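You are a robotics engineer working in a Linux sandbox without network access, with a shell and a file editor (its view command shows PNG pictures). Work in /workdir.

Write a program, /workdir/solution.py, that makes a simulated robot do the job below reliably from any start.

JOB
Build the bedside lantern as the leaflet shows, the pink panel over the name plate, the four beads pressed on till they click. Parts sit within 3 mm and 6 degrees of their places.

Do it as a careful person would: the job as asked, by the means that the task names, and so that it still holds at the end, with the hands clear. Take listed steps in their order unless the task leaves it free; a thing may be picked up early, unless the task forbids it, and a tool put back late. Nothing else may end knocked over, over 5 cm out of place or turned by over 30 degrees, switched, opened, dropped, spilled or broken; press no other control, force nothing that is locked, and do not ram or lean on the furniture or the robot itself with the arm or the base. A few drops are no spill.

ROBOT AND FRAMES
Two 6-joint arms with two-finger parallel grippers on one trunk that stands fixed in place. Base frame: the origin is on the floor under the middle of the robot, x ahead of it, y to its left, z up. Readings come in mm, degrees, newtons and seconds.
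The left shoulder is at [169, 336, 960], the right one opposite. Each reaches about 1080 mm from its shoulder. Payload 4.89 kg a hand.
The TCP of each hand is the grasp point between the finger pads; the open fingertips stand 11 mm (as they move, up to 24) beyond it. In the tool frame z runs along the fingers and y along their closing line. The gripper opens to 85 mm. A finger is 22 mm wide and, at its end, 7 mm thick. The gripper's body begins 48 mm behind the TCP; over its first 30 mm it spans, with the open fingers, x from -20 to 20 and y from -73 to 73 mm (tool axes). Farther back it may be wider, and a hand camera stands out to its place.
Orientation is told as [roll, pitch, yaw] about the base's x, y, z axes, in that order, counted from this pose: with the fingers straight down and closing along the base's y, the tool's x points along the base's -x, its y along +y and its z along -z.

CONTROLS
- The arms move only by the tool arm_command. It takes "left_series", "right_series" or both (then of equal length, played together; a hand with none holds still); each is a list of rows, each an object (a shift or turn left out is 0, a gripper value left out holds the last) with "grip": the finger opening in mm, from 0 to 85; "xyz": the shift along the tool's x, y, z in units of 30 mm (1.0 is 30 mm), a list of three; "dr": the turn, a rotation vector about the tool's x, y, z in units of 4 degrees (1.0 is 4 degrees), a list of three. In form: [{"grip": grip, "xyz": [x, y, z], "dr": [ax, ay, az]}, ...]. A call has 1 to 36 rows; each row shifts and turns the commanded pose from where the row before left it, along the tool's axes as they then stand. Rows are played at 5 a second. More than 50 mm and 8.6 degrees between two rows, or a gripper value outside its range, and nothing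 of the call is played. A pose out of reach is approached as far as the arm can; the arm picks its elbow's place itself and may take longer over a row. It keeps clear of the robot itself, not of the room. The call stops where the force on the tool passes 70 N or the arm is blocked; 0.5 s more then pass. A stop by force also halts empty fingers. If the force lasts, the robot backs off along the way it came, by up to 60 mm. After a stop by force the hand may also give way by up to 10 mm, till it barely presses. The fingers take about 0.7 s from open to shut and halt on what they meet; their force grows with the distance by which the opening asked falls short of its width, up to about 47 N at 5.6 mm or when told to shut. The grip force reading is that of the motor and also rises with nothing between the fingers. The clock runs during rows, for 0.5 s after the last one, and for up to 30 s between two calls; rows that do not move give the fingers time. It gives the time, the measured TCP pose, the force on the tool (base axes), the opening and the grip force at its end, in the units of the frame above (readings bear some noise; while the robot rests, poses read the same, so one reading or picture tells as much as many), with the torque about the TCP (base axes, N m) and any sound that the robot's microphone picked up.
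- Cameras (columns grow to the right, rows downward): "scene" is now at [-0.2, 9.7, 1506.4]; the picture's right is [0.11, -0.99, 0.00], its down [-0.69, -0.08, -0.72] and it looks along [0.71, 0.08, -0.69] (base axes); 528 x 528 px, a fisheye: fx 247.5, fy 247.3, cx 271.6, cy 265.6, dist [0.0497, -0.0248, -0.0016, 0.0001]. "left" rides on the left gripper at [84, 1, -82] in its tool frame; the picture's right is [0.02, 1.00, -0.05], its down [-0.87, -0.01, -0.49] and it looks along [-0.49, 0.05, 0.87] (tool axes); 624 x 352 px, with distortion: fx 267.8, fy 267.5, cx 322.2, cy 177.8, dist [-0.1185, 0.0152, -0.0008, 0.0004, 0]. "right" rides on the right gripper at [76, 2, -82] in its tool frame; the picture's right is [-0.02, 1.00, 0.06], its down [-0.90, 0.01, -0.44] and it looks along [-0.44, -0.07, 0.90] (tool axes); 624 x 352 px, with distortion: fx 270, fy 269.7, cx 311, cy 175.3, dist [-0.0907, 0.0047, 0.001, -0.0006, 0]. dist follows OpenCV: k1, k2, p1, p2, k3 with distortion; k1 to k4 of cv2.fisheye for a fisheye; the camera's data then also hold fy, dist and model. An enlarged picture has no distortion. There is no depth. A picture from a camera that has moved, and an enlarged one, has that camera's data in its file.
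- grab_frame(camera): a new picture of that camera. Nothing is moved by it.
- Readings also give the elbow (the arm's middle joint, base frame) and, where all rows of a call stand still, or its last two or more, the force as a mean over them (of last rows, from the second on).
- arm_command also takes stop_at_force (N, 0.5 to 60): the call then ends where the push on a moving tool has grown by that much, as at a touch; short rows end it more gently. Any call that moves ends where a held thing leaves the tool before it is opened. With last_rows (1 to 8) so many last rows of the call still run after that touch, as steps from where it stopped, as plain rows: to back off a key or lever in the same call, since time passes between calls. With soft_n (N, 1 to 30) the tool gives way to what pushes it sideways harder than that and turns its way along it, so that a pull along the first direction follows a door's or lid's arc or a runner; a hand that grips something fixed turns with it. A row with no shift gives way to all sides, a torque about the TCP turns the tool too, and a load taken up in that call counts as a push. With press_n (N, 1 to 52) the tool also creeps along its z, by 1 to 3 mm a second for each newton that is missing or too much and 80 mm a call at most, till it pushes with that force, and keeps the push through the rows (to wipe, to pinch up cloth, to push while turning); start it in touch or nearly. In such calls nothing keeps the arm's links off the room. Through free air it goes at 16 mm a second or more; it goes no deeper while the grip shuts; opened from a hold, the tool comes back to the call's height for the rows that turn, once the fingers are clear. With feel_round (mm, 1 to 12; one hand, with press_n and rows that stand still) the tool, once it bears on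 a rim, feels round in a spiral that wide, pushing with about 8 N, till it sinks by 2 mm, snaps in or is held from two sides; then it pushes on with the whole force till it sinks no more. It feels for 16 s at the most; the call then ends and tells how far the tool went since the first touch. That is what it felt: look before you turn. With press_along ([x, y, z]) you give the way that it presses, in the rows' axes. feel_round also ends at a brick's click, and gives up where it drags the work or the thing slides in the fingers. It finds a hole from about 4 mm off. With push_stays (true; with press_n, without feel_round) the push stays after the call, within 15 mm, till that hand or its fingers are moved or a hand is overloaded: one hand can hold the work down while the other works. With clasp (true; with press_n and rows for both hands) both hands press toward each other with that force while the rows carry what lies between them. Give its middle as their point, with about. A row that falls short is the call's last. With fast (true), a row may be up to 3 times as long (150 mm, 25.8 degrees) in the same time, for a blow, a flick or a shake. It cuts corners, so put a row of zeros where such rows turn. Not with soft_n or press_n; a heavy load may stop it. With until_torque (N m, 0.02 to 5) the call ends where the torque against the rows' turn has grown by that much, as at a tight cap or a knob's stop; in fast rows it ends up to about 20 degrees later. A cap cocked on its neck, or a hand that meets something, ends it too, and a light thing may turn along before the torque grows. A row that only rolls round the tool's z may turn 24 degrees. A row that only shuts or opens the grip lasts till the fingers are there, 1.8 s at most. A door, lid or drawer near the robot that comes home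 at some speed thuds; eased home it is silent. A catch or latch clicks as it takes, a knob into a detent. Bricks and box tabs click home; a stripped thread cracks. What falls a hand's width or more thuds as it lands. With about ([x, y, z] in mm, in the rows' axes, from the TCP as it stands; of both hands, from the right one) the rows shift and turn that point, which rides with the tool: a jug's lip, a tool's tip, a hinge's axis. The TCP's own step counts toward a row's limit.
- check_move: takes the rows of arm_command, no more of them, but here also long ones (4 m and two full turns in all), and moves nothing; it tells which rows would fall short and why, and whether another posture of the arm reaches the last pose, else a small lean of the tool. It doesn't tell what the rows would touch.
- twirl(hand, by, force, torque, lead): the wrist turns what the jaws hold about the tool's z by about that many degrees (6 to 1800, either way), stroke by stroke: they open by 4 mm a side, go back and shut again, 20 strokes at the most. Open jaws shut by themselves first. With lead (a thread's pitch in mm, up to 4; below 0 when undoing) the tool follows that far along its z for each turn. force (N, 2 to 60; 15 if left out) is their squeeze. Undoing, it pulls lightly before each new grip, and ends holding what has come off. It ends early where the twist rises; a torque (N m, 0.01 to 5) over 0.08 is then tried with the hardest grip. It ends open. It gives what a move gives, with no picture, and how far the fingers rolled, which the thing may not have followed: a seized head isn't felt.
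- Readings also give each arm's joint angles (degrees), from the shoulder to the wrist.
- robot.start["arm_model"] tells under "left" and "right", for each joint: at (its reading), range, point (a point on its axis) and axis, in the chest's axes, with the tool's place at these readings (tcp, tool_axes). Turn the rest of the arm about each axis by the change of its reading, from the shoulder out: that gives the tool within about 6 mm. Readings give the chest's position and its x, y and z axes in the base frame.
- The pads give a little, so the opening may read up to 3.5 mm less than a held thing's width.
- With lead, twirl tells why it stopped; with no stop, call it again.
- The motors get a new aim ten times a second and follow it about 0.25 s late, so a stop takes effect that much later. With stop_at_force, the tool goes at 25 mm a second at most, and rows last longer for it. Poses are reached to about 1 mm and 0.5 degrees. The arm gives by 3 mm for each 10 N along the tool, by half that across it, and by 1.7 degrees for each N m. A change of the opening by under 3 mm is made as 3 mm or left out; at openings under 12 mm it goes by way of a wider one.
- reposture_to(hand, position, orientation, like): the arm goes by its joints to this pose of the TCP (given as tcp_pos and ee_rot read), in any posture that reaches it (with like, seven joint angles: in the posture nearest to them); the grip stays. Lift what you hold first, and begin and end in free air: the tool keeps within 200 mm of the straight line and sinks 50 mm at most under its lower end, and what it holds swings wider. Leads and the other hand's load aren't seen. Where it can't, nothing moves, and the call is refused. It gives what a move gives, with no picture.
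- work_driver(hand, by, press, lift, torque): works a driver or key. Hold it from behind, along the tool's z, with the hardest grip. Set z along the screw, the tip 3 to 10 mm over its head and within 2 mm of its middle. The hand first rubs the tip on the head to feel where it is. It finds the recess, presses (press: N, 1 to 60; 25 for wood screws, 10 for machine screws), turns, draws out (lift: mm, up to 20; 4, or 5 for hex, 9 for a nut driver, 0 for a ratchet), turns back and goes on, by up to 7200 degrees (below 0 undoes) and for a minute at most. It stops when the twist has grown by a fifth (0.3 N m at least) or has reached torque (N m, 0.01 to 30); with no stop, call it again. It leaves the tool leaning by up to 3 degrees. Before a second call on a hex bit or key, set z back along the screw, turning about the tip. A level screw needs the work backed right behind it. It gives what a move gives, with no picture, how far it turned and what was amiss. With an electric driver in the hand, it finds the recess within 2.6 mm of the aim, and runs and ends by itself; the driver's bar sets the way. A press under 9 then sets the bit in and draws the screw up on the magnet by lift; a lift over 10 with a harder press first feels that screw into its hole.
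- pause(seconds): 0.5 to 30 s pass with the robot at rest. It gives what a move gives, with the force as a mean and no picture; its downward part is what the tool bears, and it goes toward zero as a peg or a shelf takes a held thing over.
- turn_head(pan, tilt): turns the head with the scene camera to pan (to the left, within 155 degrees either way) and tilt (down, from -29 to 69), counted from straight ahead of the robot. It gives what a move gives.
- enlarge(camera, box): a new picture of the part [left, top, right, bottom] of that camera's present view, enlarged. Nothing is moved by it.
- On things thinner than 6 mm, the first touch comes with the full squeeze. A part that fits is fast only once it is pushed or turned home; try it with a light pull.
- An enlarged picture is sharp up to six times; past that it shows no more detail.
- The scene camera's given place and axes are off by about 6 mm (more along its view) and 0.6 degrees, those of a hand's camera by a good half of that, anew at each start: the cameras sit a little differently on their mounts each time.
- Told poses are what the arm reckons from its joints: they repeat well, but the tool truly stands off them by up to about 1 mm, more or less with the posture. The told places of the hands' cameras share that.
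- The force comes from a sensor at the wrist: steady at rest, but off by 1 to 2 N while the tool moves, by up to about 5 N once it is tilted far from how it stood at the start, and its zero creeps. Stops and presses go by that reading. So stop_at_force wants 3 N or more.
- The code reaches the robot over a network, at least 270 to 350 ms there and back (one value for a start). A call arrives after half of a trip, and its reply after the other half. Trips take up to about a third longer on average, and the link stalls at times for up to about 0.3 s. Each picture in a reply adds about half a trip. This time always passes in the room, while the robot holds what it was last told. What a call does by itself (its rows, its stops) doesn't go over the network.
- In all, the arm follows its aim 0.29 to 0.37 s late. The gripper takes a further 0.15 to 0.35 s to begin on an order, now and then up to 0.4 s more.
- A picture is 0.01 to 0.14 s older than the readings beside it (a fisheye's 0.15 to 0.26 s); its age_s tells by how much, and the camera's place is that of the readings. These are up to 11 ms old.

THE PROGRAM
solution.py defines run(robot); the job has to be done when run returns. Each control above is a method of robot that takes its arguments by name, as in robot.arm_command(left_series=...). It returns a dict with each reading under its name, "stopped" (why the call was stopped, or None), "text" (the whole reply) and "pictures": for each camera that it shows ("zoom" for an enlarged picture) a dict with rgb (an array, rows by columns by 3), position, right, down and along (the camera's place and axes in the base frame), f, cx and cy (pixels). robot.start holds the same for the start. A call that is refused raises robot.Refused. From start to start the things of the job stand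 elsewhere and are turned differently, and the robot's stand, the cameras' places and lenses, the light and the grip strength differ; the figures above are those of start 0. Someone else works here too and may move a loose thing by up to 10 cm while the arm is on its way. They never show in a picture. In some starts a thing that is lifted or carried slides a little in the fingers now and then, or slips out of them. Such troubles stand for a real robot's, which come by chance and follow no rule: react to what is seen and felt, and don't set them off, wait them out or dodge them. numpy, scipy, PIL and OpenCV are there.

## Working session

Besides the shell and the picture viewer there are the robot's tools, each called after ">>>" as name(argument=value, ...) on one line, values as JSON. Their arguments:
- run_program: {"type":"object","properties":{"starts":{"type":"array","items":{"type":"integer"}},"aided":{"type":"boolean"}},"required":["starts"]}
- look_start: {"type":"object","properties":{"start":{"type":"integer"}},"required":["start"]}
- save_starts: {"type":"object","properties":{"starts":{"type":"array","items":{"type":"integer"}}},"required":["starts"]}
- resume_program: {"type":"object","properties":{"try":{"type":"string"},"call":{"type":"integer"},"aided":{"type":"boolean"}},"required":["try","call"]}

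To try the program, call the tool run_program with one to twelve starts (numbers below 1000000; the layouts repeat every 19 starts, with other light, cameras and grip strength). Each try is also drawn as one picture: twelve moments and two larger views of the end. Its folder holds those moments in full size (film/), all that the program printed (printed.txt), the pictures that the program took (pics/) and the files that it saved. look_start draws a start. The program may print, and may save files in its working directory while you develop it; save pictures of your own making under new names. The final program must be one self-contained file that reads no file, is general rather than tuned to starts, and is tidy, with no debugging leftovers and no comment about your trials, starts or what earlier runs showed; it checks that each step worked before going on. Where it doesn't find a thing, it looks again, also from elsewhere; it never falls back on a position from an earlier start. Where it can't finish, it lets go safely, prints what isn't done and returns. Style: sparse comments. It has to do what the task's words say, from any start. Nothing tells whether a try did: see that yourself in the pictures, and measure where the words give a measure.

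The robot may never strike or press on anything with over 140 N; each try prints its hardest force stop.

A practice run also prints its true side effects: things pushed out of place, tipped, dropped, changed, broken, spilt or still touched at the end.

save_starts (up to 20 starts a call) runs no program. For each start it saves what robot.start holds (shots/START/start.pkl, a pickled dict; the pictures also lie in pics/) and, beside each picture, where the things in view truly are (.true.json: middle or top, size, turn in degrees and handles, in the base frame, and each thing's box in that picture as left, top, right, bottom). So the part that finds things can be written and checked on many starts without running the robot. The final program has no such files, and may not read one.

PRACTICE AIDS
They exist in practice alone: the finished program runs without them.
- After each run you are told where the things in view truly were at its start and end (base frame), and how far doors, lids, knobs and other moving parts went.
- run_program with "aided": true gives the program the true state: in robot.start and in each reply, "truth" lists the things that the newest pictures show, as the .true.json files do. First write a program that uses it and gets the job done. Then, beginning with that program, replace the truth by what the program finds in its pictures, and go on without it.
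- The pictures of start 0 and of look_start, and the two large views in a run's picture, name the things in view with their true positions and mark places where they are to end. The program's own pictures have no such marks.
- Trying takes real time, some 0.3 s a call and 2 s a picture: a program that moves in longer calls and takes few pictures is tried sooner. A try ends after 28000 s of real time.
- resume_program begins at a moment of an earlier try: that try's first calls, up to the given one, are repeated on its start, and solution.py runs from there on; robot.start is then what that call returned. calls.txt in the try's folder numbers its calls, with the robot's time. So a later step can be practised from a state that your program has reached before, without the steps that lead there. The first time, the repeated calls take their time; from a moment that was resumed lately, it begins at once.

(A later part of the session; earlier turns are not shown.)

>>> run_program(starts=[400,401,402,403,404,405,406,407,408,409,410,411])

```text
start 400: the program ran to its end; ended at 725 s after 321 calls; force stops 0; side effects: none; picture: runs/038_start400/film.png
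truly, at the start (base frame, mm): lantern base middle [646.0, 92.0, 751.0], turned 146.0 degrees; battery candle middle [588.0, 239.0, 772.0], turned 36.0 degrees; corner post middle [697.0, 419.0, 819.0], turned 95.0 degrees; corner post middle [701.0, 366.0, 819.0], turned -88.0 degrees; corner post middle [706.0, 312.0, 819.0], turned 95.0 degrees; corner post middle [711.0, 259.0, 819.0], turned -174.0 degrees; yellow lantern panel middle [705.0, -127.0, 796.0], turned -66.0 degrees; pink lantern panel middle [733.0, -235.0, 798.0], turned -69.0 degrees; green lantern panel middle [780.0, -218.0, 798.0], turned -69.0 degrees; blue lantern panel middle [741.0, -115.0, 798.0], turned -69.0 degrees; lantern roof middle [610.0, -232.0, 754.0], turned 105.0 degrees; roof bead middle [539.0, 391.0, 747.0], turned -31.0 degrees; roof bead middle [652.0, 320.0, 747.0], turned -118.0 degrees; roof bead middle [518.0, 253.0, 747.0], turned -147.0 degrees; roof bead middle [489.0, 402.0, 747.0], turned -168.0 degrees; lantern panel tray middle [661.0, -204.0, 746.0], turned -69.0 degrees
truly, at the end (base frame, mm): lantern base middle [646.0, 92.0, 751.0], turned 146.0 degrees; battery candle middle [645.0, 92.0, 797.0], turned 107.0 degrees; corner post middle [577.0, 79.0, 822.0], turned -124.0 degrees; corner post middle [659.0, 23.0, 822.0], turned 146.0 degrees; corner post middle [714.0, 105.0, 822.0], turned 146.0 degrees; corner post middle [633.0, 161.0, 822.0], turned -124.0 degrees; yellow lantern panel middle [604.0, 120.0, 821.0], turned 56.0 degrees; pink lantern panel middle [673.0, 133.0, 821.0], turned -35.0 degrees; green lantern panel middle [618.0, 52.0, 821.0], turned -34.0 degrees; blue lantern panel middle [687.0, 64.0, 821.0], turned 55.0 degrees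; lantern roof middle [646.0, 93.0, 897.0], turned 146.0 degrees; roof bead middle [577.0, 79.0, 897.0], turned -65.0 degrees; roof bead middle [714.0, 105.0, 897.0], turned -137.0 degrees; roof bead middle [659.0, 23.0, 897.0], turned 178.0 degrees; roof bead middle [633.0, 161.0, 897.0], turned 159.0 degrees
The lantern is built.

start 401: the program ran to its end; ended at 820 s after 350 calls; force stops 0; side effects: none; picture: runs/038_start401/film.png
truly, at the start (base frame, mm): lantern base middle [695.0, 192.0, 752.0], turned -35.0 degrees; battery candle middle [539.0, 548.0, 772.0], turned -144.0 degrees; corner post middle [662.0, 603.0, 817.0], turned 111.0 degrees; corner post middle [680.0, 555.0, 817.0], turned -71.0 degrees; corner post middle [699.0, 507.0, 817.0], turned 111.0 degrees; corner post middle [717.0, 458.0, 817.0], turned 110.0 degrees; yellow lantern panel middle [729.0, -2.0, 797.0], turned -80.0 degrees; pink lantern panel middle [775.0, 6.0, 797.0], turned -80.0 degrees; blue lantern panel middle [794.0, -97.0, 797.0], turned -80.0 degrees; green lantern panel middle [748.0, -105.0, 797.0], turned -80.0 degrees; lantern roof middle [639.0, -66.0, 755.0], turned 104.0 degrees; roof bead middle [644.0, 443.0, 749.0], turned 177.0 degrees; roof bead middle [615.0, 589.0, 749.0], turned 143.0 degrees; roof bead middle [557.0, 371.0, 749.0], turned 27.0 degrees; roof bead middle [551.0, 454.0, 749.0], turned 69.0 degrees; lantern panel tray middle [684.0, -64.0, 747.0], turned -80.0 degrees
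truly, at the end (base frame, mm): lantern base middle [615.0, 164.0, 752.0], turned -36.0 degrees; battery candle middle [615.0, 164.0, 796.0], turned 120.0 degrees; corner post middle [681.0, 175.0, 820.0], turned -36.0 degrees; corner post middle [604.0, 230.0, 820.0], turned -126.0 degrees; corner post middle [548.0, 153.0, 820.0], turned 55.0 degrees; corner post middle [626.0, 98.0, 820.0], turned 54.0 degrees; yellow lantern panel middle [653.0, 136.0, 819.0], turned -125.0 degrees; pink lantern panel middle [588.0, 126.0, 819.0], turned -36.0 degrees; green lantern panel middle [576.0, 192.0, 819.0], turned -125.0 degrees; lantern roof middle [615.0, 164.0, 893.0], turned 54.0 degrees; roof bead middle [604.0, 230.0, 893.0], turned 125.0 degrees; roof bead middle [548.0, 153.0, 893.0], turned 46.0 degrees; roof bead middle [626.0, 97.0, 893.0], turned -26.0 degrees; roof bead middle [681.0, 175.0, 893.0], turned 53.0 degrees; lantern post tray middle [611.0, 501.0, 748.0], turned -69.0 degrees
The lantern is built.

start 402: the program ran to its end; ended at 780 s after 333 calls; force stops 0; side effects: none; picture: runs/038_start402/film.png
truly, at the start (base frame, mm): lantern base middle [564.0, 142.0, 758.0], turned 120.0 degrees; battery candle middle [410.0, 440.0, 779.0], turned -14.0 degrees; corner post middle [613.0, 483.0, 827.0], turned 86.0 degrees; corner post middle [609.0, 428.0, 827.0], turned 86.0 degrees; corner post middle [606.0, 373.0, 827.0], turned 86.0 degrees; corner post middle [602.0, 318.0, 827.0], turned 86.0 degrees; yellow lantern panel middle [666.0, -29.0, 806.0], turned -78.0 degrees; pink lantern panel middle [690.0, -139.0, 806.0], turned -78.0 degrees; green lantern panel middle [740.0, -128.0, 806.0],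 turned -78.0 degrees; blue lantern panel middle [716.0, -18.0, 806.0], turned -78.0 degrees; lantern roof middle [571.0, -113.0, 761.0], turned -92.0 degrees; roof bead middle [518.0, 447.0, 754.0], turned 5.0 degrees; roof bead middle [467.0, 364.0, 754.0], turned 2.0 degrees; roof bead middle [423.0, 328.0, 754.0], turned 60.0 degrees; roof bead middle [567.0, 315.0, 754.0], turned 150.0 degrees; lantern panel tray middle [620.0, -96.0, 752.0], turned -78.0 degrees
truly, at the end (base frame, mm): lantern base middle [564.0, 142.0, 758.0], turned 120.0 degrees; battery candle middle [565.0, 141.0, 804.0], turned -28.0 degrees; corner post middle [546.0, 72.0, 830.0], turned 30.0 degrees; corner post middle [495.0, 160.0, 830.0], turned -150.0 degrees; corner post middle [634.0, 123.0, 830.0], turned -60.0 degrees; corner post middle [583.0, 212.0, 830.0], turned 120.0 degrees; yellow lantern panel middle [539.0, 186.0, 829.0], turned -150.0 degrees; pink lantern panel middle [609.0, 168.0, 829.0], turned -60.0 degrees; green lantern panel middle [521.0, 116.0, 829.0], turned -60.0 degrees; blue lantern panel middle [590.0, 99.0, 829.0], turned -150.0 degrees; lantern roof middle [564.0, 142.0, 909.0], turned -60.0 degrees; roof bead middle [634.0, 123.0, 908.0], turned -25.0 degrees; roof bead middle [546.0, 72.0, 908.0], turned -73.0 degrees; roof bead middle [495.0, 160.0, 908.0], turned -15.0 degrees; roof bead middle [583.0, 212.0, 908.0], turned -180.0 degrees; lantern post tray middle [517.0, 406.0, 753.0], turned -94.0 degrees
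The lantern is built.

start 403: the program ran to its end; ended at 735 s after 324 calls; force stops 0; side effects: none; picture: runs/038_start403/film.png
truly, at the start (base frame, mm): lantern base middle [728.0, -44.0, 751.0], turned -109.0 degrees; battery candle middle [583.0, -212.0, 770.0], turned 85.0 degrees; corner post middle [725.0, -241.0, 815.0], turned 83.0 degrees; corner post middle [718.0, -291.0, 815.0], turned 83.0 degrees; corner post middle [711.0, -342.0, 815.0], turned -94.0 degrees; corner post middle [705.0, -392.0, 815.0], turned 83.0 degrees; yellow lantern panel middle [780.0, 157.0, 795.0], turned -95.0 degrees; pink lantern panel middle [743.0, 265.0, 795.0], turned -95.0 degrees; green lantern panel middle [733.0, 162.0, 795.0], turned -95.0 degrees; blue lantern panel middle [790.0, 261.0, 795.0], turned -95.0 degrees; lantern roof middle [644.0, 231.0, 754.0], turned 95.0 degrees; roof bead middle [653.0, -268.0, 747.0], turned 153.0 degrees; roof bead middle [581.0, -306.0, 747.0], turned 73.0 degrees; roof bead middle [513.0, -360.0, 747.0], turned -112.0 degrees; roof bead middle [677.0, -329.0, 747.0], turned 27.0 degrees; lantern post tray middle [632.0, -306.0, 746.0], turned -97.0 degrees
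truly, at the end (base frame, mm): lantern base middle [728.0, -44.0, 751.0], turned -109.0 degrees; battery candle middle [728.0, -44.0, 794.0], turned 97.0 degrees; corner post middle [668.0, -74.0, 818.0], turned -19.0 degrees; corner post middle [698.0, 16.0, 818.0], turned 71.0 degrees; corner post middle [788.0, -14.0, 818.0], turned -19.0 degrees; corner post middle [757.0, -104.0, 818.0], turned 161.0 degrees; yellow lantern panel middle [712.0, -89.0, 817.0], turned -19.0 degrees; pink lantern panel middle [683.0, -29.0, 817.0], turned 71.0 degrees; green lantern panel middle [772.0, -59.0, 817.0], turned -109.0 degrees; blue lantern panel middle [743.0, 1.0, 817.0], turned 161.0 degrees; lantern roof middle [728.0, -44.0, 890.0], turned -19.0 degrees; roof bead middle [788.0, -14.0, 890.0], turned -180.0 degrees; roof bead middle [757.0, -104.0, 890.0], turned 51.0 degrees; roof bead middle [698.0, 16.0, 890.0], turned -129.0 degrees; roof bead middle [668.0, -74.0, 890.0], turned 39.0 degrees
The lantern is built.

start 404: the program ran to its end; ended at 866 s after 370 calls; force stops 0; side effects: none; picture: runs/038_start404/film.png
truly, at the start (base frame, mm): lantern base middle [781.0, -67.0, 755.0], turned 100.0 degrees; battery candle middle [532.0, -334.0, 774.0], turned 153.0 degrees; corner post middle [714.0, -239.0, 816.0], turned 86.0 degrees; corner post middle [710.0, -287.0, 816.0], turned 86.0 degrees; corner post middle [707.0, -336.0, 816.0], turned -4.0 degrees; corner post middle [703.0, -384.0, 816.0], turned -3.0 degrees; yellow lantern panel middle [767.0, 142.0, 797.0], turned -96.0 degrees; pink lantern panel middle [777.0, 240.0, 797.0], turned -96.0 degrees; blue lantern panel middle [822.0, 236.0, 797.0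], turned -96.0 degrees; green lantern panel middle [812.0, 137.0, 797.0], turned -96.0 degrees; lantern roof middle [686.0, 205.0, 758.0], turned 82.0 degrees; roof bead middle [661.0, -261.0, 751.0], turned -35.0 degrees; roof bead middle [674.0, -231.0, 751.0], turned -28.0 degrees; roof bead middle [569.0, -260.0, 751.0], turned 175.0 degrees; roof bead middle [651.0, -348.0, 751.0], turned 161.0 degrees; lantern post tray middle [629.0, -306.0, 751.0], turned -94.0 degrees
truly, at the end (base frame, mm): lantern base middle [789.0, -10.0, 755.0], turned 92.0 degrees; corner post middle [745.0, -57.0, 819.0], turned 2.0 degrees; corner post middle [742.0, 34.0, 819.0], turned -178.0 degrees; yellow lantern panel middle [788.0, 35.0, 818.0], turned 2.0 degrees; pink lantern panel middle [833.0, -9.0, 818.0], turned 92.0 degrees; blue lantern panel middle [744.0, -12.0, 818.0], turned 92.0 degrees; lantern roof middle [789.0, -10.0, 888.0], turned -178.0 degrees; roof bead middle [835.0, -54.0, 887.0], turned -153.0 degrees; roof bead middle [832.0, 37.0, 887.0], turned -146.0 degrees; pink pyjama shorts middle [635.0, -633.0, 772.0], its own corners (two of the hem, then the upper outer ends) [[618.0, -677.0, 740.0], [747.0, -686.0, 740.0], [761.0, -582.0, 745.0], [618.0, -536.0, 741.0]], the middle of its top edge [712.0, -623.0, 740.0], 18% lying open
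The lantern is built.

start 405: the program ran to its end; ended at 779 s after 341 calls; force stops 0; side effects: none; picture: runs/038_start405/film.png
truly, at the start (base frame, mm): lantern base middle [590.0, -45.0, 765.0], turned 153.0 degrees; battery candle middle [671.0, 246.0, 785.0], turned 163.0 degrees; corner post middle [734.0, 296.0, 830.0], turned 73.0 degrees; corner post middle [719.0, 246.0, 830.0], turned 73.0 degrees; corner post middle [704.0, 196.0, 830.0], turned 73.0 degrees; corner post middle [689.0, 146.0, 830.0], turned 73.0 degrees; yellow lantern panel middle [650.0, -383.0, 810.0], turned -118.0 degrees; pink lantern panel middle [701.0, -290.0, 810.0], turned -118.0 degrees; blue lantern panel middle [608.0, -360.0, 810.0], turned -118.0 degrees; green lantern panel middle [658.0, -267.0, 810.0], turned -118.0 degrees; lantern roof middle [545.0, -237.0, 768.0], turned 63.0 degrees; roof bead middle [617.0, 150.0, 761.0], turned 59.0 degrees; roof bead middle [520.0, 183.0, 761.0], turned 96.0 degrees; roof bead middle [644.0, 201.0, 761.0], turned -53.0 degrees; roof bead middle [555.0, 329.0, 761.0], turned -170.0 degrees; lantern post tray middle [630.0, 246.0, 760.0], turned -107.0 degrees
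truly, at the end (base frame, mm): lantern base middle [590.0, -45.0, 765.0], turned 153.0 degrees; battery candle middle [590.0, -45.0, 809.0], turned -180.0 degrees; corner post middle [611.0, -110.0, 833.0], turned 63.0 degrees; corner post middle [525.0, -65.0, 833.0], turned -117.0 degrees; corner post middle [655.0, -24.0, 833.0], turned -28.0 degrees; corner post middle [570.0, 20.0, 833.0], turned 153.0 degrees; yellow lantern panel middle [548.0, -22.0, 832.0], turned -117.0 degrees; pink lantern panel middle [613.0, -2.0, 832.0], turned 152.0 degrees; blue lantern panel middle [569.0, -88.0, 832.0], turned 152.0 degrees; green lantern panel middle [633.0, -67.0, 832.0], turned -117.0 degrees; lantern roof middle [590.0, -44.0, 907.0], turned 152.0 degrees; roof bead middle [655.0, -24.0, 907.0], turned -44.0 degrees; roof bead middle [525.0, -65.0, 907.0], turned -7.0 degrees; roof bead middle [611.0, -110.0, 907.0], turned -65.0 degrees; roof bead middle [570.0, 20.0, 907.0], turned 162.0 degrees; pink pyjama shorts middle [566.0, -575.0, 781.0], its own corners (two of the hem, then the upper outer ends) [[551.0, -619.0, 749.0], [681.0, -623.0, 749.0], [690.0, -519.0, 753.0], [545.0, -479.0, 750.0]], the middle of its top edge [643.0, -562.0, 749.0], 18% lying open
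The lantern is built.

start 406: the program ran to its end; ended at 767 s after 333 calls; force stops 0; side effects: none; picture: runs/038_start406/film.png
truly, at the start (base frame, mm): lantern base middle [600.0, -84.0, 753.0], turned 13.0 degrees; battery candle middle [626.0, -374.0, 774.0], turned -14.0 degrees; corner post middle [496.0, -431.0, 824.0], turned -97.0 degrees; corner post middle [502.0, -375.0, 824.0], turned -97.0 degrees; corner post middle [509.0, -319.0, 824.0], turned -97.0 degrees; corner post middle [515.0, -263.0, 824.0], turned -97.0 degrees; yellow lantern panel middle [543.0, 182.0, 802.0], turned 80.0 degrees; pink lantern panel middle [564.0, 295.0, 802.0], turned 80.0 degrees; blue lantern panel middle [492.0, 192.0, 802.0], turned 80.0 degrees; green lantern panel middle [513.0, 304.0, 802.0], turned 80.0 degrees; lantern roof middle [668.0, 218.0, 756.0], turned 163.0 degrees; roof bead middle [643.0, -287.0, 749.0], turned 130.0 degrees; roof bead middle [554.0, -311.0, 749.0], turned 100.0 degrees; roof bead middle [708.0, -269.0, 749.0], turned -60.0 degrees; roof bead middle [680.0, -385.0, 749.0], turned 157.0 degrees; lantern post tray middle [597.0, -358.0, 748.0], turned 83.0 degrees
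truly, at the end (base frame, mm): lantern base middle [600.0, -84.0, 753.0], turned 13.0 degrees; battery candle middle [601.0, -83.0, 800.0], turned -1.0 degrees; corner post middle [640.0, -22.0, 827.0], turned 12.0 degrees; corner post middle [538.0, -44.0, 827.0], turned 103.0 degrees; corner post middle [561.0, -146.0, 827.0], turned 103.0 degrees; corner post middle [662.0, -123.0, 827.0], turned -77.0 degrees; yellow lantern panel middle [651.0, -73.0, 826.0], turned 103.0 degrees; pink lantern panel middle [612.0, -134.0, 826.0], turned 13.0 degrees; blue lantern panel middle [590.0, -33.0, 826.0], turned -167.0 degrees; green lantern panel middle [549.0, -95.0, 826.0], turned -77.0 degrees; lantern roof middle [601.0, -84.0, 906.0], turned 103.0 degrees; roof bead middle [538.0, -44.0, 906.0], turned 143.0 degrees; roof bead middle [640.0, -22.0, 906.0], turned 128.0 degrees; roof bead middle [561.0, -146.0, 906.0], turned -137.0 degrees; roof bead middle [663.0, -123.0, 906.0], turned -176.0 degrees; pink pyjama shorts middle [572.0, -618.0, 768.0], its own corners (two of the hem, then the upper outer ends) [[557.0, -663.0, 736.0], [687.0, -665.0, 736.0], [695.0, -561.0, 740.0], [550.0, -523.0, 737.0]], the middle of its top edge [649.0, -605.0, 736.0], 18% lying open
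The lantern is built.

start 407: the program ran to its end; ended at 799 s after 357 calls; force stops 0; side effects: none; picture: runs/038_start407/film.png
truly, at the start (base frame, mm): lantern base middle [744.0, -17.0, 749.0], turned 72.0 degrees; battery candle middle [611.0, 300.0, 767.0], turned -153.0 degrees; corner post middle [708.0, 306.0, 810.0], turned 74.0 degrees; corner post middle [695.0, 259.0, 810.0], turned 75.0 degrees; corner post middle [682.0, 212.0, 810.0], turned 75.0 degrees; corner post middle [669.0, 164.0, 810.0], turned 75.0 degrees; yellow lantern panel middle [749.0, -199.0, 791.0], turned -90.0 degrees; pink lantern panel middle [704.0, -299.0, 791.0], turned -90.0 degrees; blue lantern panel middle [704.0, -199.0, 791.0], turned -90.0 degrees; green lantern panel middle [749.0, -299.0, 791.0], turned -90.0 degrees; lantern roof middle [618.0, -247.0, 751.0], turned -91.0 degrees; roof bead middle [622.0, 159.0, 745.0], turned -180.0 degrees; roof bead middle [641.0, 213.0, 745.0], turned -5.0 degrees; roof bead middle [661.0, 248.0, 745.0], turned 65.0 degrees; roof bead middle [534.0, 323.0, 745.0], turned -66.0 degrees; lantern post tray middle [611.0, 256.0, 744.0], turned -105.0 degrees
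truly, at the end (base frame, mm): lantern base middle [745.0, -18.0, 749.0], turned 72.0 degrees; battery candle middle [745.0, -18.0, 790.0], turned -171.0 degrees; corner post middle [715.0, 39.0, 813.0], turned 72.0 degrees; corner post middle [688.0, -47.0, 813.0], turned -108.0 degrees; corner post middle [774.0, -74.0, 813.0], turned -108.0 degrees; corner post middle [802.0, 12.0, 813.0], turned 162.0 degrees; yellow lantern panel middle [759.0, 26.0, 812.0], turned 163.0 degrees; pink lantern panel middle [787.0, -32.0, 812.0], turned 72.0 degrees; blue lantern panel middle [701.0, -4.0, 812.0], turned -108.0 degrees; green lantern panel middle [730.0, -61.0, 812.0], turned -17.0 degrees; lantern roof middle [744.0, -18.0, 882.0], turned -108.0 degrees; roof bead middle [687.0, -47.0, 882.0], turned 90.0 degrees; roof bead middle [715.0, 39.0, 882.0], turned 7.0 degrees; roof bead middle [774.0, -74.0, 882.0], turned 47.0 degrees; roof bead middle [802.0, 12.0, 882.0], turned -82.0 degrees
The lantern is built.

start 408: the program ran to its end; ended at 765 s after 329 calls; force stops 0; side effects: none; picture: runs/038_start408/film.png
truly, at the start (base frame, mm): lantern base middle [611.0, 19.0, 766.0], turned 33.0 degrees; battery candle middle [556.0, 276.0, 785.0], turned 121.0 degrees; corner post middle [714.0, 337.0, 827.0], turned 94.0 degrees; corner post middle [717.0, 288.0, 827.0], turned 94.0 degrees; corner post middle [720.0, 240.0, 827.0], turned 94.0 degrees; corner post middle [724.0, 191.0, 827.0], turned 94.0 degrees; yellow lantern panel middle [630.0, -185.0, 809.0], turned -84.0 degrees; pink lantern panel middle [684.0, -279.0, 809.0], turned -84.0 degrees; green lantern panel middle [640.0, -284.0, 809.0], turned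 -84.0 degrees; blue lantern panel middle [674.0, -180.0, 809.0], turned -84.0 degrees; lantern roof middle [541.0, -243.0, 769.0], turned -89.0 degrees; roof bead middle [678.0, 289.0, 762.0], turned 12.0 degrees; roof bead middle [632.0, 324.0, 762.0], turned 167.0 degrees; roof bead middle [556.0, 336.0, 762.0], turned -162.0 degrees; roof bead middle [657.0, 176.0, 762.0], turned 113.0 degrees; lantern panel tray middle [583.0, -239.0, 761.0], turned -84.0 degrees
truly, at the end (base frame, mm): lantern base middle [610.0, 20.0, 766.0], turned 33.0 degrees; battery candle middle [610.0, 20.0, 807.0], turned 64.0 degrees; corner post middle [624.0, 82.0, 830.0], turned 33.0 degrees; corner post middle [548.0, 33.0, 830.0], turned 33.0 degrees; corner post middle [597.0, -42.0, 830.0], turned 123.0 degrees; corner post middle [673.0, 7.0, 830.0], turned 33.0 degrees; yellow lantern panel middle [649.0, 44.0, 829.0], turned 123.0 degrees; pink lantern panel middle [635.0, -18.0, 829.0], turned 33.0 degrees; green lantern panel middle [587.0, 58.0, 829.0], turned 33.0 degrees; blue lantern panel middle [573.0, -5.0, 829.0], turned 122.0 degrees; lantern roof middle [611.0, 20.0, 899.0], turned -57.0 degrees; roof bead middle [597.0, -42.0, 899.0], turned -44.0 degrees; roof bead middle [624.0, 82.0, 899.0], turned 108.0 degrees; roof bead middle [548.0, 33.0, 899.0], turned 81.0 degrees; roof bead middle [673.0, 7.0, 899.0], turned 176.0 degrees; pink pyjama shorts middle [649.0, -560.0, 783.0], its own corners (two of the hem, then the upper outer ends) [[638.0, -605.0, 751.0], [768.0, -597.0, 751.0], [768.0, -493.0, 755.0], [620.0, -466.0, 752.0]], the middle of its top edge [725.0, -540.0, 751.0], 18% lying open
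The lantern is built.

start 409: the program ran to its end; ended at 786 s after 334 calls; force stops 0; side effects: none; picture: runs/038_start409/film.png
truly, at the start (base frame, mm): lantern base middle [657.0, 119.0, 748.0], turned 0.0 degrees; battery candle middle [812.0, -204.0, 769.0], turned -101.0 degrees; corner post middle [641.0, -300.0, 817.0], turned -76.0 degrees; corner post middle [628.0, -247.0, 817.0], turned -76.0 degrees; corner post middle [615.0, -194.0, 817.0], turned -76.0 degrees; corner post middle [601.0, -141.0, 817.0], turned 102.0 degrees; yellow lantern panel middle [474.0, 416.0, 796.0], turned 100.0 degrees; pink lantern panel middle [524.0, 425.0, 796.0], turned 100.0 degrees; blue lantern panel middle [494.0, 307.0, 796.0], turned 100.0 degrees; green lantern panel middle [544.0, 315.0, 796.0], turned 100.0 degrees; lantern roof middle [640.0, 371.0, 751.0], turned -72.0 degrees; roof bead middle [695.0, -239.0, 744.0], turned 114.0 degrees; roof bead middle [758.0, -125.0, 744.0], turned 154.0 degrees; roof bead middle [735.0, -215.0, 744.0], turned -112.0 degrees; roof bead middle [762.0, -251.0, 744.0], turned -80.0 degrees; lantern post tray middle [708.0, -199.0, 743.0], turned 104.0 degrees
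truly, at the end (base frame, mm): lantern base middle [656.0, 119.0, 748.0], turned 1.0 degrees; battery candle middle [657.0, 119.0, 794.0], turned -70.0 degrees; corner post middle [606.0, 169.0, 820.0], turned 90.0 degrees; corner post middle [606.0, 68.0, 820.0], turned -89.0 degrees; pink lantern panel middle [657.0, 69.0, 819.0], turned 1.0 degrees; blue lantern panel middle [656.0, 170.0, 819.0], turned -179.0 degrees; green lantern panel middle [606.0, 118.0, 819.0], turned 91.0 degrees; lantern roof middle [657.0, 119.0, 897.0], turned -89.0 degrees; roof bead middle [707.0, 69.0, 897.0], turned 140.0 degrees; lantern panel tray middle [593.0, 381.0, 743.0], turned 101.0 degrees
The lantern is built.

start 410: the program ran to its end; ended at 754 s after 344 calls; force stops 0; side effects: none; picture: runs/038_start410/film.png
truly, at the start (base frame, mm): lantern base middle [768.0, -180.0, 766.0], turned -114.0 degrees; battery candle middle [692.0, -462.0, 784.0], turned 163.0 degrees; corner post middle [529.0, -502.0, 827.0], turned -88.0 degrees; corner post middle [527.0, -453.0, 827.0], turned -88.0 degrees; corner post middle [526.0, -405.0, 827.0], turned -88.0 degrees; corner post middle [524.0, -357.0, 827.0], turned -88.0 degrees; yellow lantern panel middle [623.0, 80.0, 808.0], turned 81.0 degrees; pink lantern panel middle [638.0, 178.0, 808.0], turned 81.0 degrees; blue lantern panel middle [683.0, 171.0, 808.0], turned 81.0 degrees; green lantern panel middle [667.0, 74.0, 808.0], turned 81.0 degrees; lantern roof middle [758.0, 121.0, 768.0], turned 170.0 degrees; roof bead middle [643.0, -503.0, 762.0], turned -45.0 degrees; roof bead middle [633.0, -456.0, 762.0], turned -7.0 degrees; roof bead middle [680.0, -515.0,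 762.0], turned -97.0 degrees; roof bead middle [581.0, -451.0, 762.0], turned 34.0 degrees; lantern post tray middle [605.0, -427.0, 762.0], turned 92.0 degrees
truly, at the end (base frame, mm): lantern base middle [672.0, -95.0, 766.0], turned -109.0 degrees; battery candle middle [672.0, -95.0, 807.0], turned 159.0 degrees; corner post middle [615.0, -122.0, 829.0], turned 161.0 degrees; corner post middle [644.0, -38.0, 829.0], turned 71.0 degrees; corner post middle [699.0, -151.0, 829.0], turned -19.0 degrees; corner post middle [728.0, -67.0, 829.0], turned -109.0 degrees; yellow lantern panel middle [657.0, -138.0, 828.0], turned 161.0 degrees; pink lantern panel middle [630.0, -80.0, 828.0], turned 71.0 degrees; blue lantern panel middle [714.0, -109.0, 828.0], turned 71.0 degrees; green lantern panel middle [687.0, -53.0, 828.0], turned 161.0 degrees; lantern roof middle [671.0, -95.0, 898.0], turned 161.0 degrees; roof bead middle [644.0, -38.0, 897.0], turned -3.0 degrees; roof bead middle [728.0, -67.0, 897.0], turned 34.0 degrees; roof bead middle [615.0, -122.0, 897.0], turned -177.0 degrees; roof bead middle [699.0, -151.0, 897.0], turned 30.0 degrees; pink pyjama shorts middle [613.0, -699.0, 783.0], its own corners (two of the hem, then the upper outer ends) [[596.0, -742.0, 751.0], [725.0, -754.0, 751.0], [741.0, -651.0, 755.0], [599.0, -602.0, 752.0]], the middle of its top edge [691.0, -691.0, 751.0], 18% lying open
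The lantern is built.

start 411: the program ran to its end; ended at 751 s after 324 calls; force stops 0; side effects: none; picture: runs/038_start411/film.png
truly, at the start (base frame, mm): lantern base middle [681.0, 8.0, 749.0], turned -24.0 degrees; battery candle middle [536.0, -277.0, 769.0], turned -58.0 degrees; corner post middle [732.0, -209.0, 814.0], turned 82.0 degrees; corner post middle [725.0, -260.0, 814.0], turned 82.0 degrees; corner post middle [718.0, -312.0, 814.0], turned 82.0 degrees; corner post middle [711.0, -364.0, 814.0], turned 82.0 degrees; yellow lantern panel middle [795.0, 310.0, 794.0], turned -96.0 degrees; pink lantern panel middle [735.0, 210.0, 794.0], turned -96.0 degrees; blue lantern panel middle [747.0, 315.0, 794.0], turned -96.0 degrees; green lantern panel middle [783.0, 204.0, 794.0], turned -96.0 degrees; lantern roof middle [634.0, 263.0, 752.0], turned 74.0 degrees; roof bead middle [681.0, -178.0, 745.0], turned 151.0 degrees; roof bead middle [645.0, -342.0, 745.0], turned -66.0 degrees; roof bead middle [538.0, -340.0, 745.0], turned 139.0 degrees; roof bead middle [583.0, -215.0, 745.0], turned 103.0 degrees; lantern panel tray middle [685.0, 269.0, 744.0], turned -96.0 degrees
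truly, at the end (base frame, mm): lantern base middle [681.0, 8.0, 749.0], turned -24.0 degrees; corner post middle [706.0, -55.0, 817.0], turned 66.0 degrees; corner post middle [618.0, -17.0, 817.0], turned 156.0 degrees; corner post middle [657.0, 72.0, 817.0], turned 66.0 degrees; yellow lantern panel middle [726.0, -11.0, 816.0], turned -113.0 degrees; pink lantern panel middle [662.0, -36.0, 816.0], turned -24.0 degrees; blue lantern panel middle [701.0, 53.0, 816.0], turned 156.0 degrees; green lantern panel middle [637.0, 28.0, 816.0], turned 67.0 degrees; lantern roof middle [681.0, 8.0, 891.0], turned 66.0 degrees; roof bead middle [706.0, -55.0, 891.0], turned 97.0 degrees; roof bead middle [745.0, 33.0, 891.0], turned 91.0 degrees; roof bead middle [657.0, 72.0, 891.0], turned 155.0 degrees; pink pyjama shorts middle [655.0, -593.0, 765.0], its own corners (two of the hem, then the upper outer ends) [[641.0, -637.0, 733.0], [771.0, -638.0, 733.0], [778.0, -534.0, 737.0], [632.0, -497.0, 734.0]], the middle of its top edge [732.0, -578.0, 733.0], 18% lying open
The lantern is built.
```

```bash
cd /workdir && python3 - <<'EOF'
import numpy as np,glob,cv2
# base x,y,z,yaw | c candle, p post, K pink, P other panel, r roof, b bead : x y z yaw
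D={400:"646 92 751 146|c 645 92 797 0|p 577 79 822 -124|p 659 23 822 146|p 714 105 822 146|p 633 161 822 -124|P 604 120 821 56|K 673 133 821 -35|P 618 52 821 -34|P 687 64 821 55|r 646 93 897 146|b 577 79 897 0|b 714 105 897 0|b 659 23 897 0|b 633 161 897 0",
401:"615 164 752 -36|c 615 164 796 0|p 681 175 820 -36|p 604 230 820 -126|p 548 153 820 55|p 626 98 820 54|P 653 136 819 -125|K 588 126 819 -36|P 576 192 819 -125|r 615 164 893 54|b 604 230 893 0|b 548 153 893 0|b 626 97 893 0|b 681 175 893 0",
402:"564 142 758 120|c 565 141 804 0|p 546 72 830 30|p 495 160 830 -150|p 634 123 830 -60|p 583 212 830 120|P 539 186 829 -150|K 609 168 829 -60|P 521 116 829 -60|P 590 99 829 -150|r 564 142 909 -60|b 634 123 908 0|b 546 72 908 0|b 495 160 908 0|b 583 212 908 0",
403:"728 -44 751 -109|c 728 -44 794 0|p 668 -74 818 -19|p 698 16 818 71|p 788 -14 818 -19|p 757 -104 818 161|P 712 -89 817 -19|K 683 -29 817 71|P 772 -59 817 -109|P 743 1 817 161|r 728 -44 890 -19|b 788 -14 890 0|b 757 -104 890 0|b 698 16 890 0|b 668 -74 890 0",
404:"789 -10 755 92|p 745 -57 819 2|p 742 34 819 -178|P 788 35 818 2|K 833 -9 818 92|P 744 -12 818 92|r 789 -10 888 -178|b 835 -54 887 0|b 832 37 887 0",
405:"590 -45 765 153|c 590 -45 809 0|p 611 -110 833 63|p 525 -65 833 -117|p 655 -24 833 -28|p 570 20 833 153|P 548 -22 832 -117|K 613 -2 832 152|P 569 -88 832 152|P 633 -67 832 -117|r 590 -44 907 152|b 655 -24 907 0|b 525 -65 907 0|b 611 -110 907 0|b 570 20 907 0",
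406:"600 -84 753 13|c 601 -83 800 0|p 640 -22 827 12|p 538 -44 827 103|p 561 -146 827 103|p 662 -123 827 -77|P 651 -73 826 103|K 612 -134 826 13|P 590 -33 826 -167|P 549 -95 826 -77|r 601 -84 906 103|b 538 -44 906 0|b 640 -22 906 0|b 561 -146 906 0|b 663 -123 906 0",
407:"745 -18 749 72|c 745 -18 790 0|p 715 39 813 72|p 688 -47 813 -108|p 774 -74 813 -108|p 802 12 813 162|P 759 26 812 163|K 787 -32 812 72|P 701 -4 812 -108|P 730 -61 812 -17|r 744 -18 882 -108|b 687 -47 882 0|b 715 39 882 0|b 774 -74 882 0|b 802 12 882 0",
408:"610 20 766 33|c 610 20 807 0|p 624 82 830 33|p 548 33 830 33|p 597 -42 830 123|p 673 7 830 33|P 649 44 829 123|K 635 -18 829 33|P 587 58 829 33|P 573 -5 829 122|r 611 20 899 -57|b 597 -42 899 0|b 624 82 899 0|b 548 33 899 0|b 673 7 899 0",
409:"656 119 748 1|c 657 119 794 0|p 606 169 820 90|p 606 68 820 -89|K 657 69 819 1|P 656 170 819 -179|P 606 118 819 91|r 657 119 897 -89|b 707 69 897 0",
410:"672 -95 766 -109|c 672 -95 807 0|p 615 -122 829 161|p 644 -38 829 71|p 699 -151 829 -19|p 728 -67 829 -109|P 657 -138 828 161|K 630 -80 828 71|P 714 -109 828 71|P 687 -53 828 161|r 671 -95 898 161|b 644 -38 897 0|b 728 -67 897 0|b 615 -122 897 0|b 699 -151 897 0",
411:"681 8 749 -24|p 706 -55 817 66|p 618 -17 817 156|p 657 72 817 66|P 726 -11 816 -113|K 662 -36 816 -24|P 701 53 816 156|P 637 28 816 67|r 681 8 891 66|b 706 -55 891 0|b 745 33 891 0|b 657 72 891 0"}
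ims=[]
for n,t in D.items():
    h,*P=t.split('|'); x,y,z,w=map(float,h.split()); P=[(p[0],*map(float,p.split()[1:])) for p in P]
    L=[(k,complex(a-x,b-y)*np.exp(-1j*np.radians(w)),c-z,(d-w+45)%90-45) for k,a,b,c,d in P]
    s=np.mean([abs(q) for k,q,_,_ in L if k=='p'])/48/2**.5
    C=[48*(a+1j*b) for a in(1,-1) for b in(1,-1)]
    M=dict(c=([0],44),p=(C,68.4),K=([-48j],67.4),P=([48,48j,-48],67.4),r=([0],142),b=(C,141.5))
    e=[np.hypot(min(abs(q-m*s) for m in M[k][0]),c-M[k][1]*s) for k,q,c,_ in L]
    fs=sorted(glob.glob('runs/038_start%d/pics/*_zoom.png'%n),key=lambda f:int(f.split('/')[-1].split('_')[0]))
    print(n,'parts',len(L),'worst %.1f mm'%max(e),'%.0f deg'%max(abs(d) for k,_,_,d in L if k in 'pPKr'),'pics',len(fs))
    im=cv2.resize(cv2.imread(fs[-1]),(468,264)); cv2.putText(im,str(n),(5,20),0,.7,(0,255,255),2); ims.append(im)
cv2.imwrite('final_ends.jpg',np.vstack([np.hstack(ims[i:i+3]) for i in range(0,12,3)]))
for n in (404,407):
    fs=sorted(glob.glob('runs/038_start%d/pics/*_zoom.png'%n),key=lambda f:int(f.split('/')[-1].split('_')[0]))
    ims=[cv2.putText(cv2.resize(cv2.imread(f),(176,100),interpolation=cv2.INTER_AREA),str(i),(2,12),0,.4,(0,255,255),1) for i,f in enumerate(fs)]
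    while len(ims)%10: ims.append(ims[0]*0)
    cv2.imwrite('final_%d.jpg'%n,np.vstack([np.hstack(ims[i:i+10]) for i in range(0,len(ims),10)]))
EOF
md5sum solution.py runs/038_start400/solution.py
```

```text
400 parts 14 worst 1.2 mm 1 deg pics 89
401 parts 13 worst 1.3 mm 1 deg pics 93
402 parts 14 worst 1.6 mm 0 deg pics 89
403 parts 14 worst 1.1 mm 0 deg pics 89
404 parts 8 worst 2.5 mm 0 deg pics 103
405 parts 14 worst 1.6 mm 1 deg pics 92
406 parts 14 worst 1.7 mm 1 deg pics 90
407 parts 14 worst 1.3 mm 1 deg pics 98
408 parts 14 worst 1.5 mm 1 deg pics 89
409 parts 8 worst 1.3 mm 1 deg pics 89
410 parts 14 worst 1.2 mm 0 deg pics 89
411 parts 11 worst 1.3 mm 1 deg pics 89
629aeeef9b42345a15f0b4b0aa634664  solution.py
629aeeef9b42345a15f0b4b0aa634664  runs/038_start400/solution.py
```

View /workdir/final_ends.jpg

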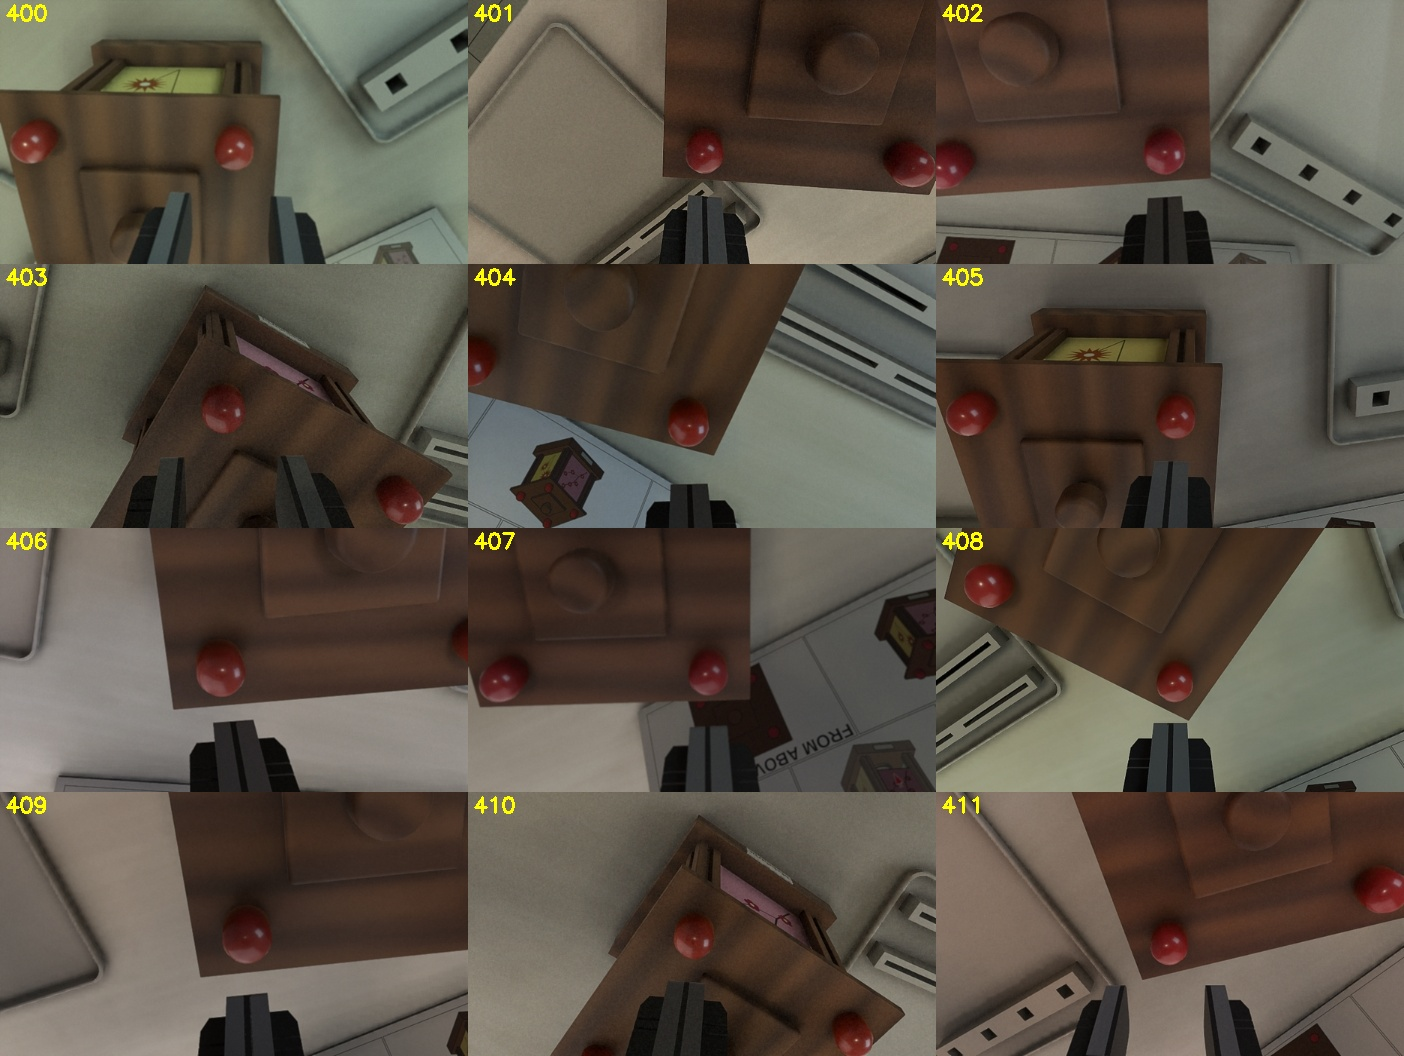

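View /workdir/final_404.jpg

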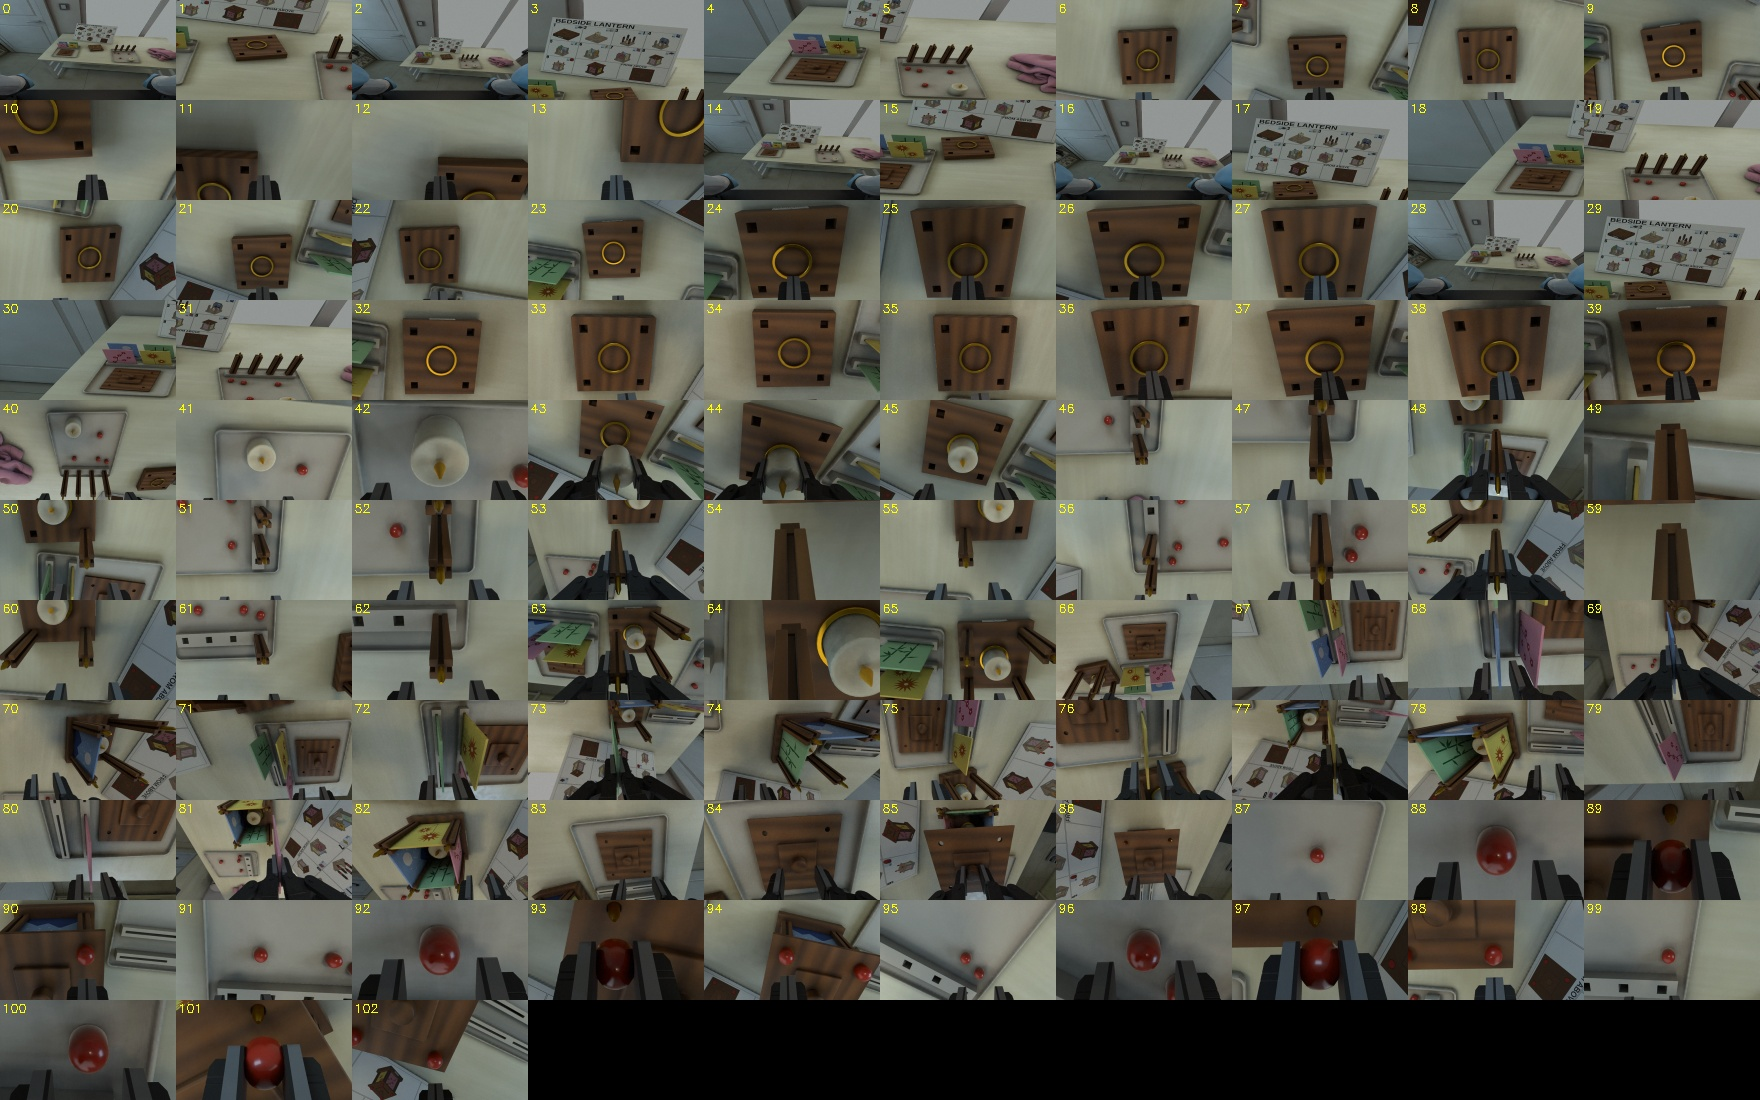

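View /workdir/final_407.jpg

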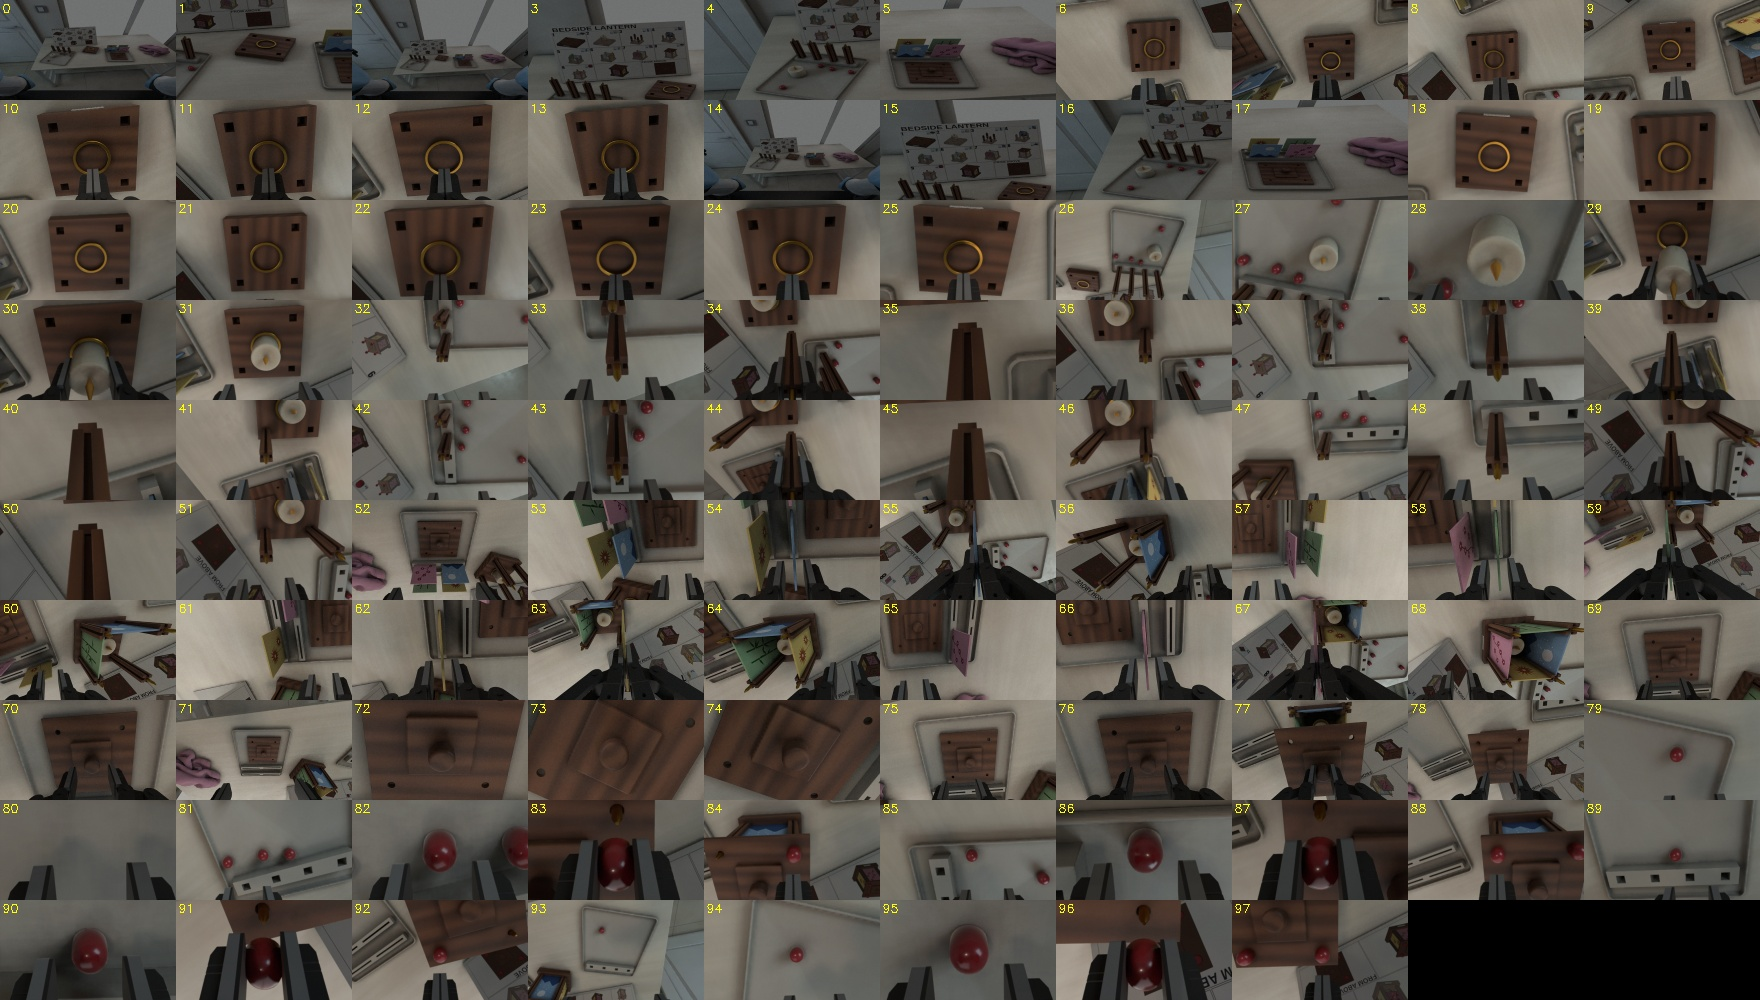

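```bash
cd /workdir && python3 - <<'EOF'
import numpy as np,glob,cv2
rows=[]
for n,sel in ((401,slice(-36,None)),(405,slice(26,None)),(406,slice(26,None)),(409,slice(-24,None)),(411,slice(-24,None))):
    fs=sorted(glob.glob('runs/038_start%d/pics/*_zoom.png'%n),key=lambda f:int(f.split('/')[-1].split('_')[0]))
    print(n,len(fs))
    ims=[cv2.putText(cv2.resize(cv2.imread(f),(140,79),interpolation=cv2.INTER_AREA),'%d:%d'%(n,i),(2,10),0,.35,(0,255,255),1) for i,f in list(enumerate(fs))[sel]]
    while len(ims)%12: ims.append(ims[0]*0)
    rows+=[np.hstack(ims[i:i+12]) for i in range(0,len(ims),12)]
if rows: cv2.imwrite('final_rest.jpg',np.vstack(rows))
EOF
md5sum solution.py runs/038_start411/solution.py; cat runs/038_*/printed.txt | sort | uniq -c
```

```text
401 93
405 92
406 90
409 89
411 89
629aeeef9b42345a15f0b4b0aa634664  solution.py
629aeeef9b42345a15f0b4b0aa634664  runs/038_start411/solution.py
     12 The lantern is built.
```

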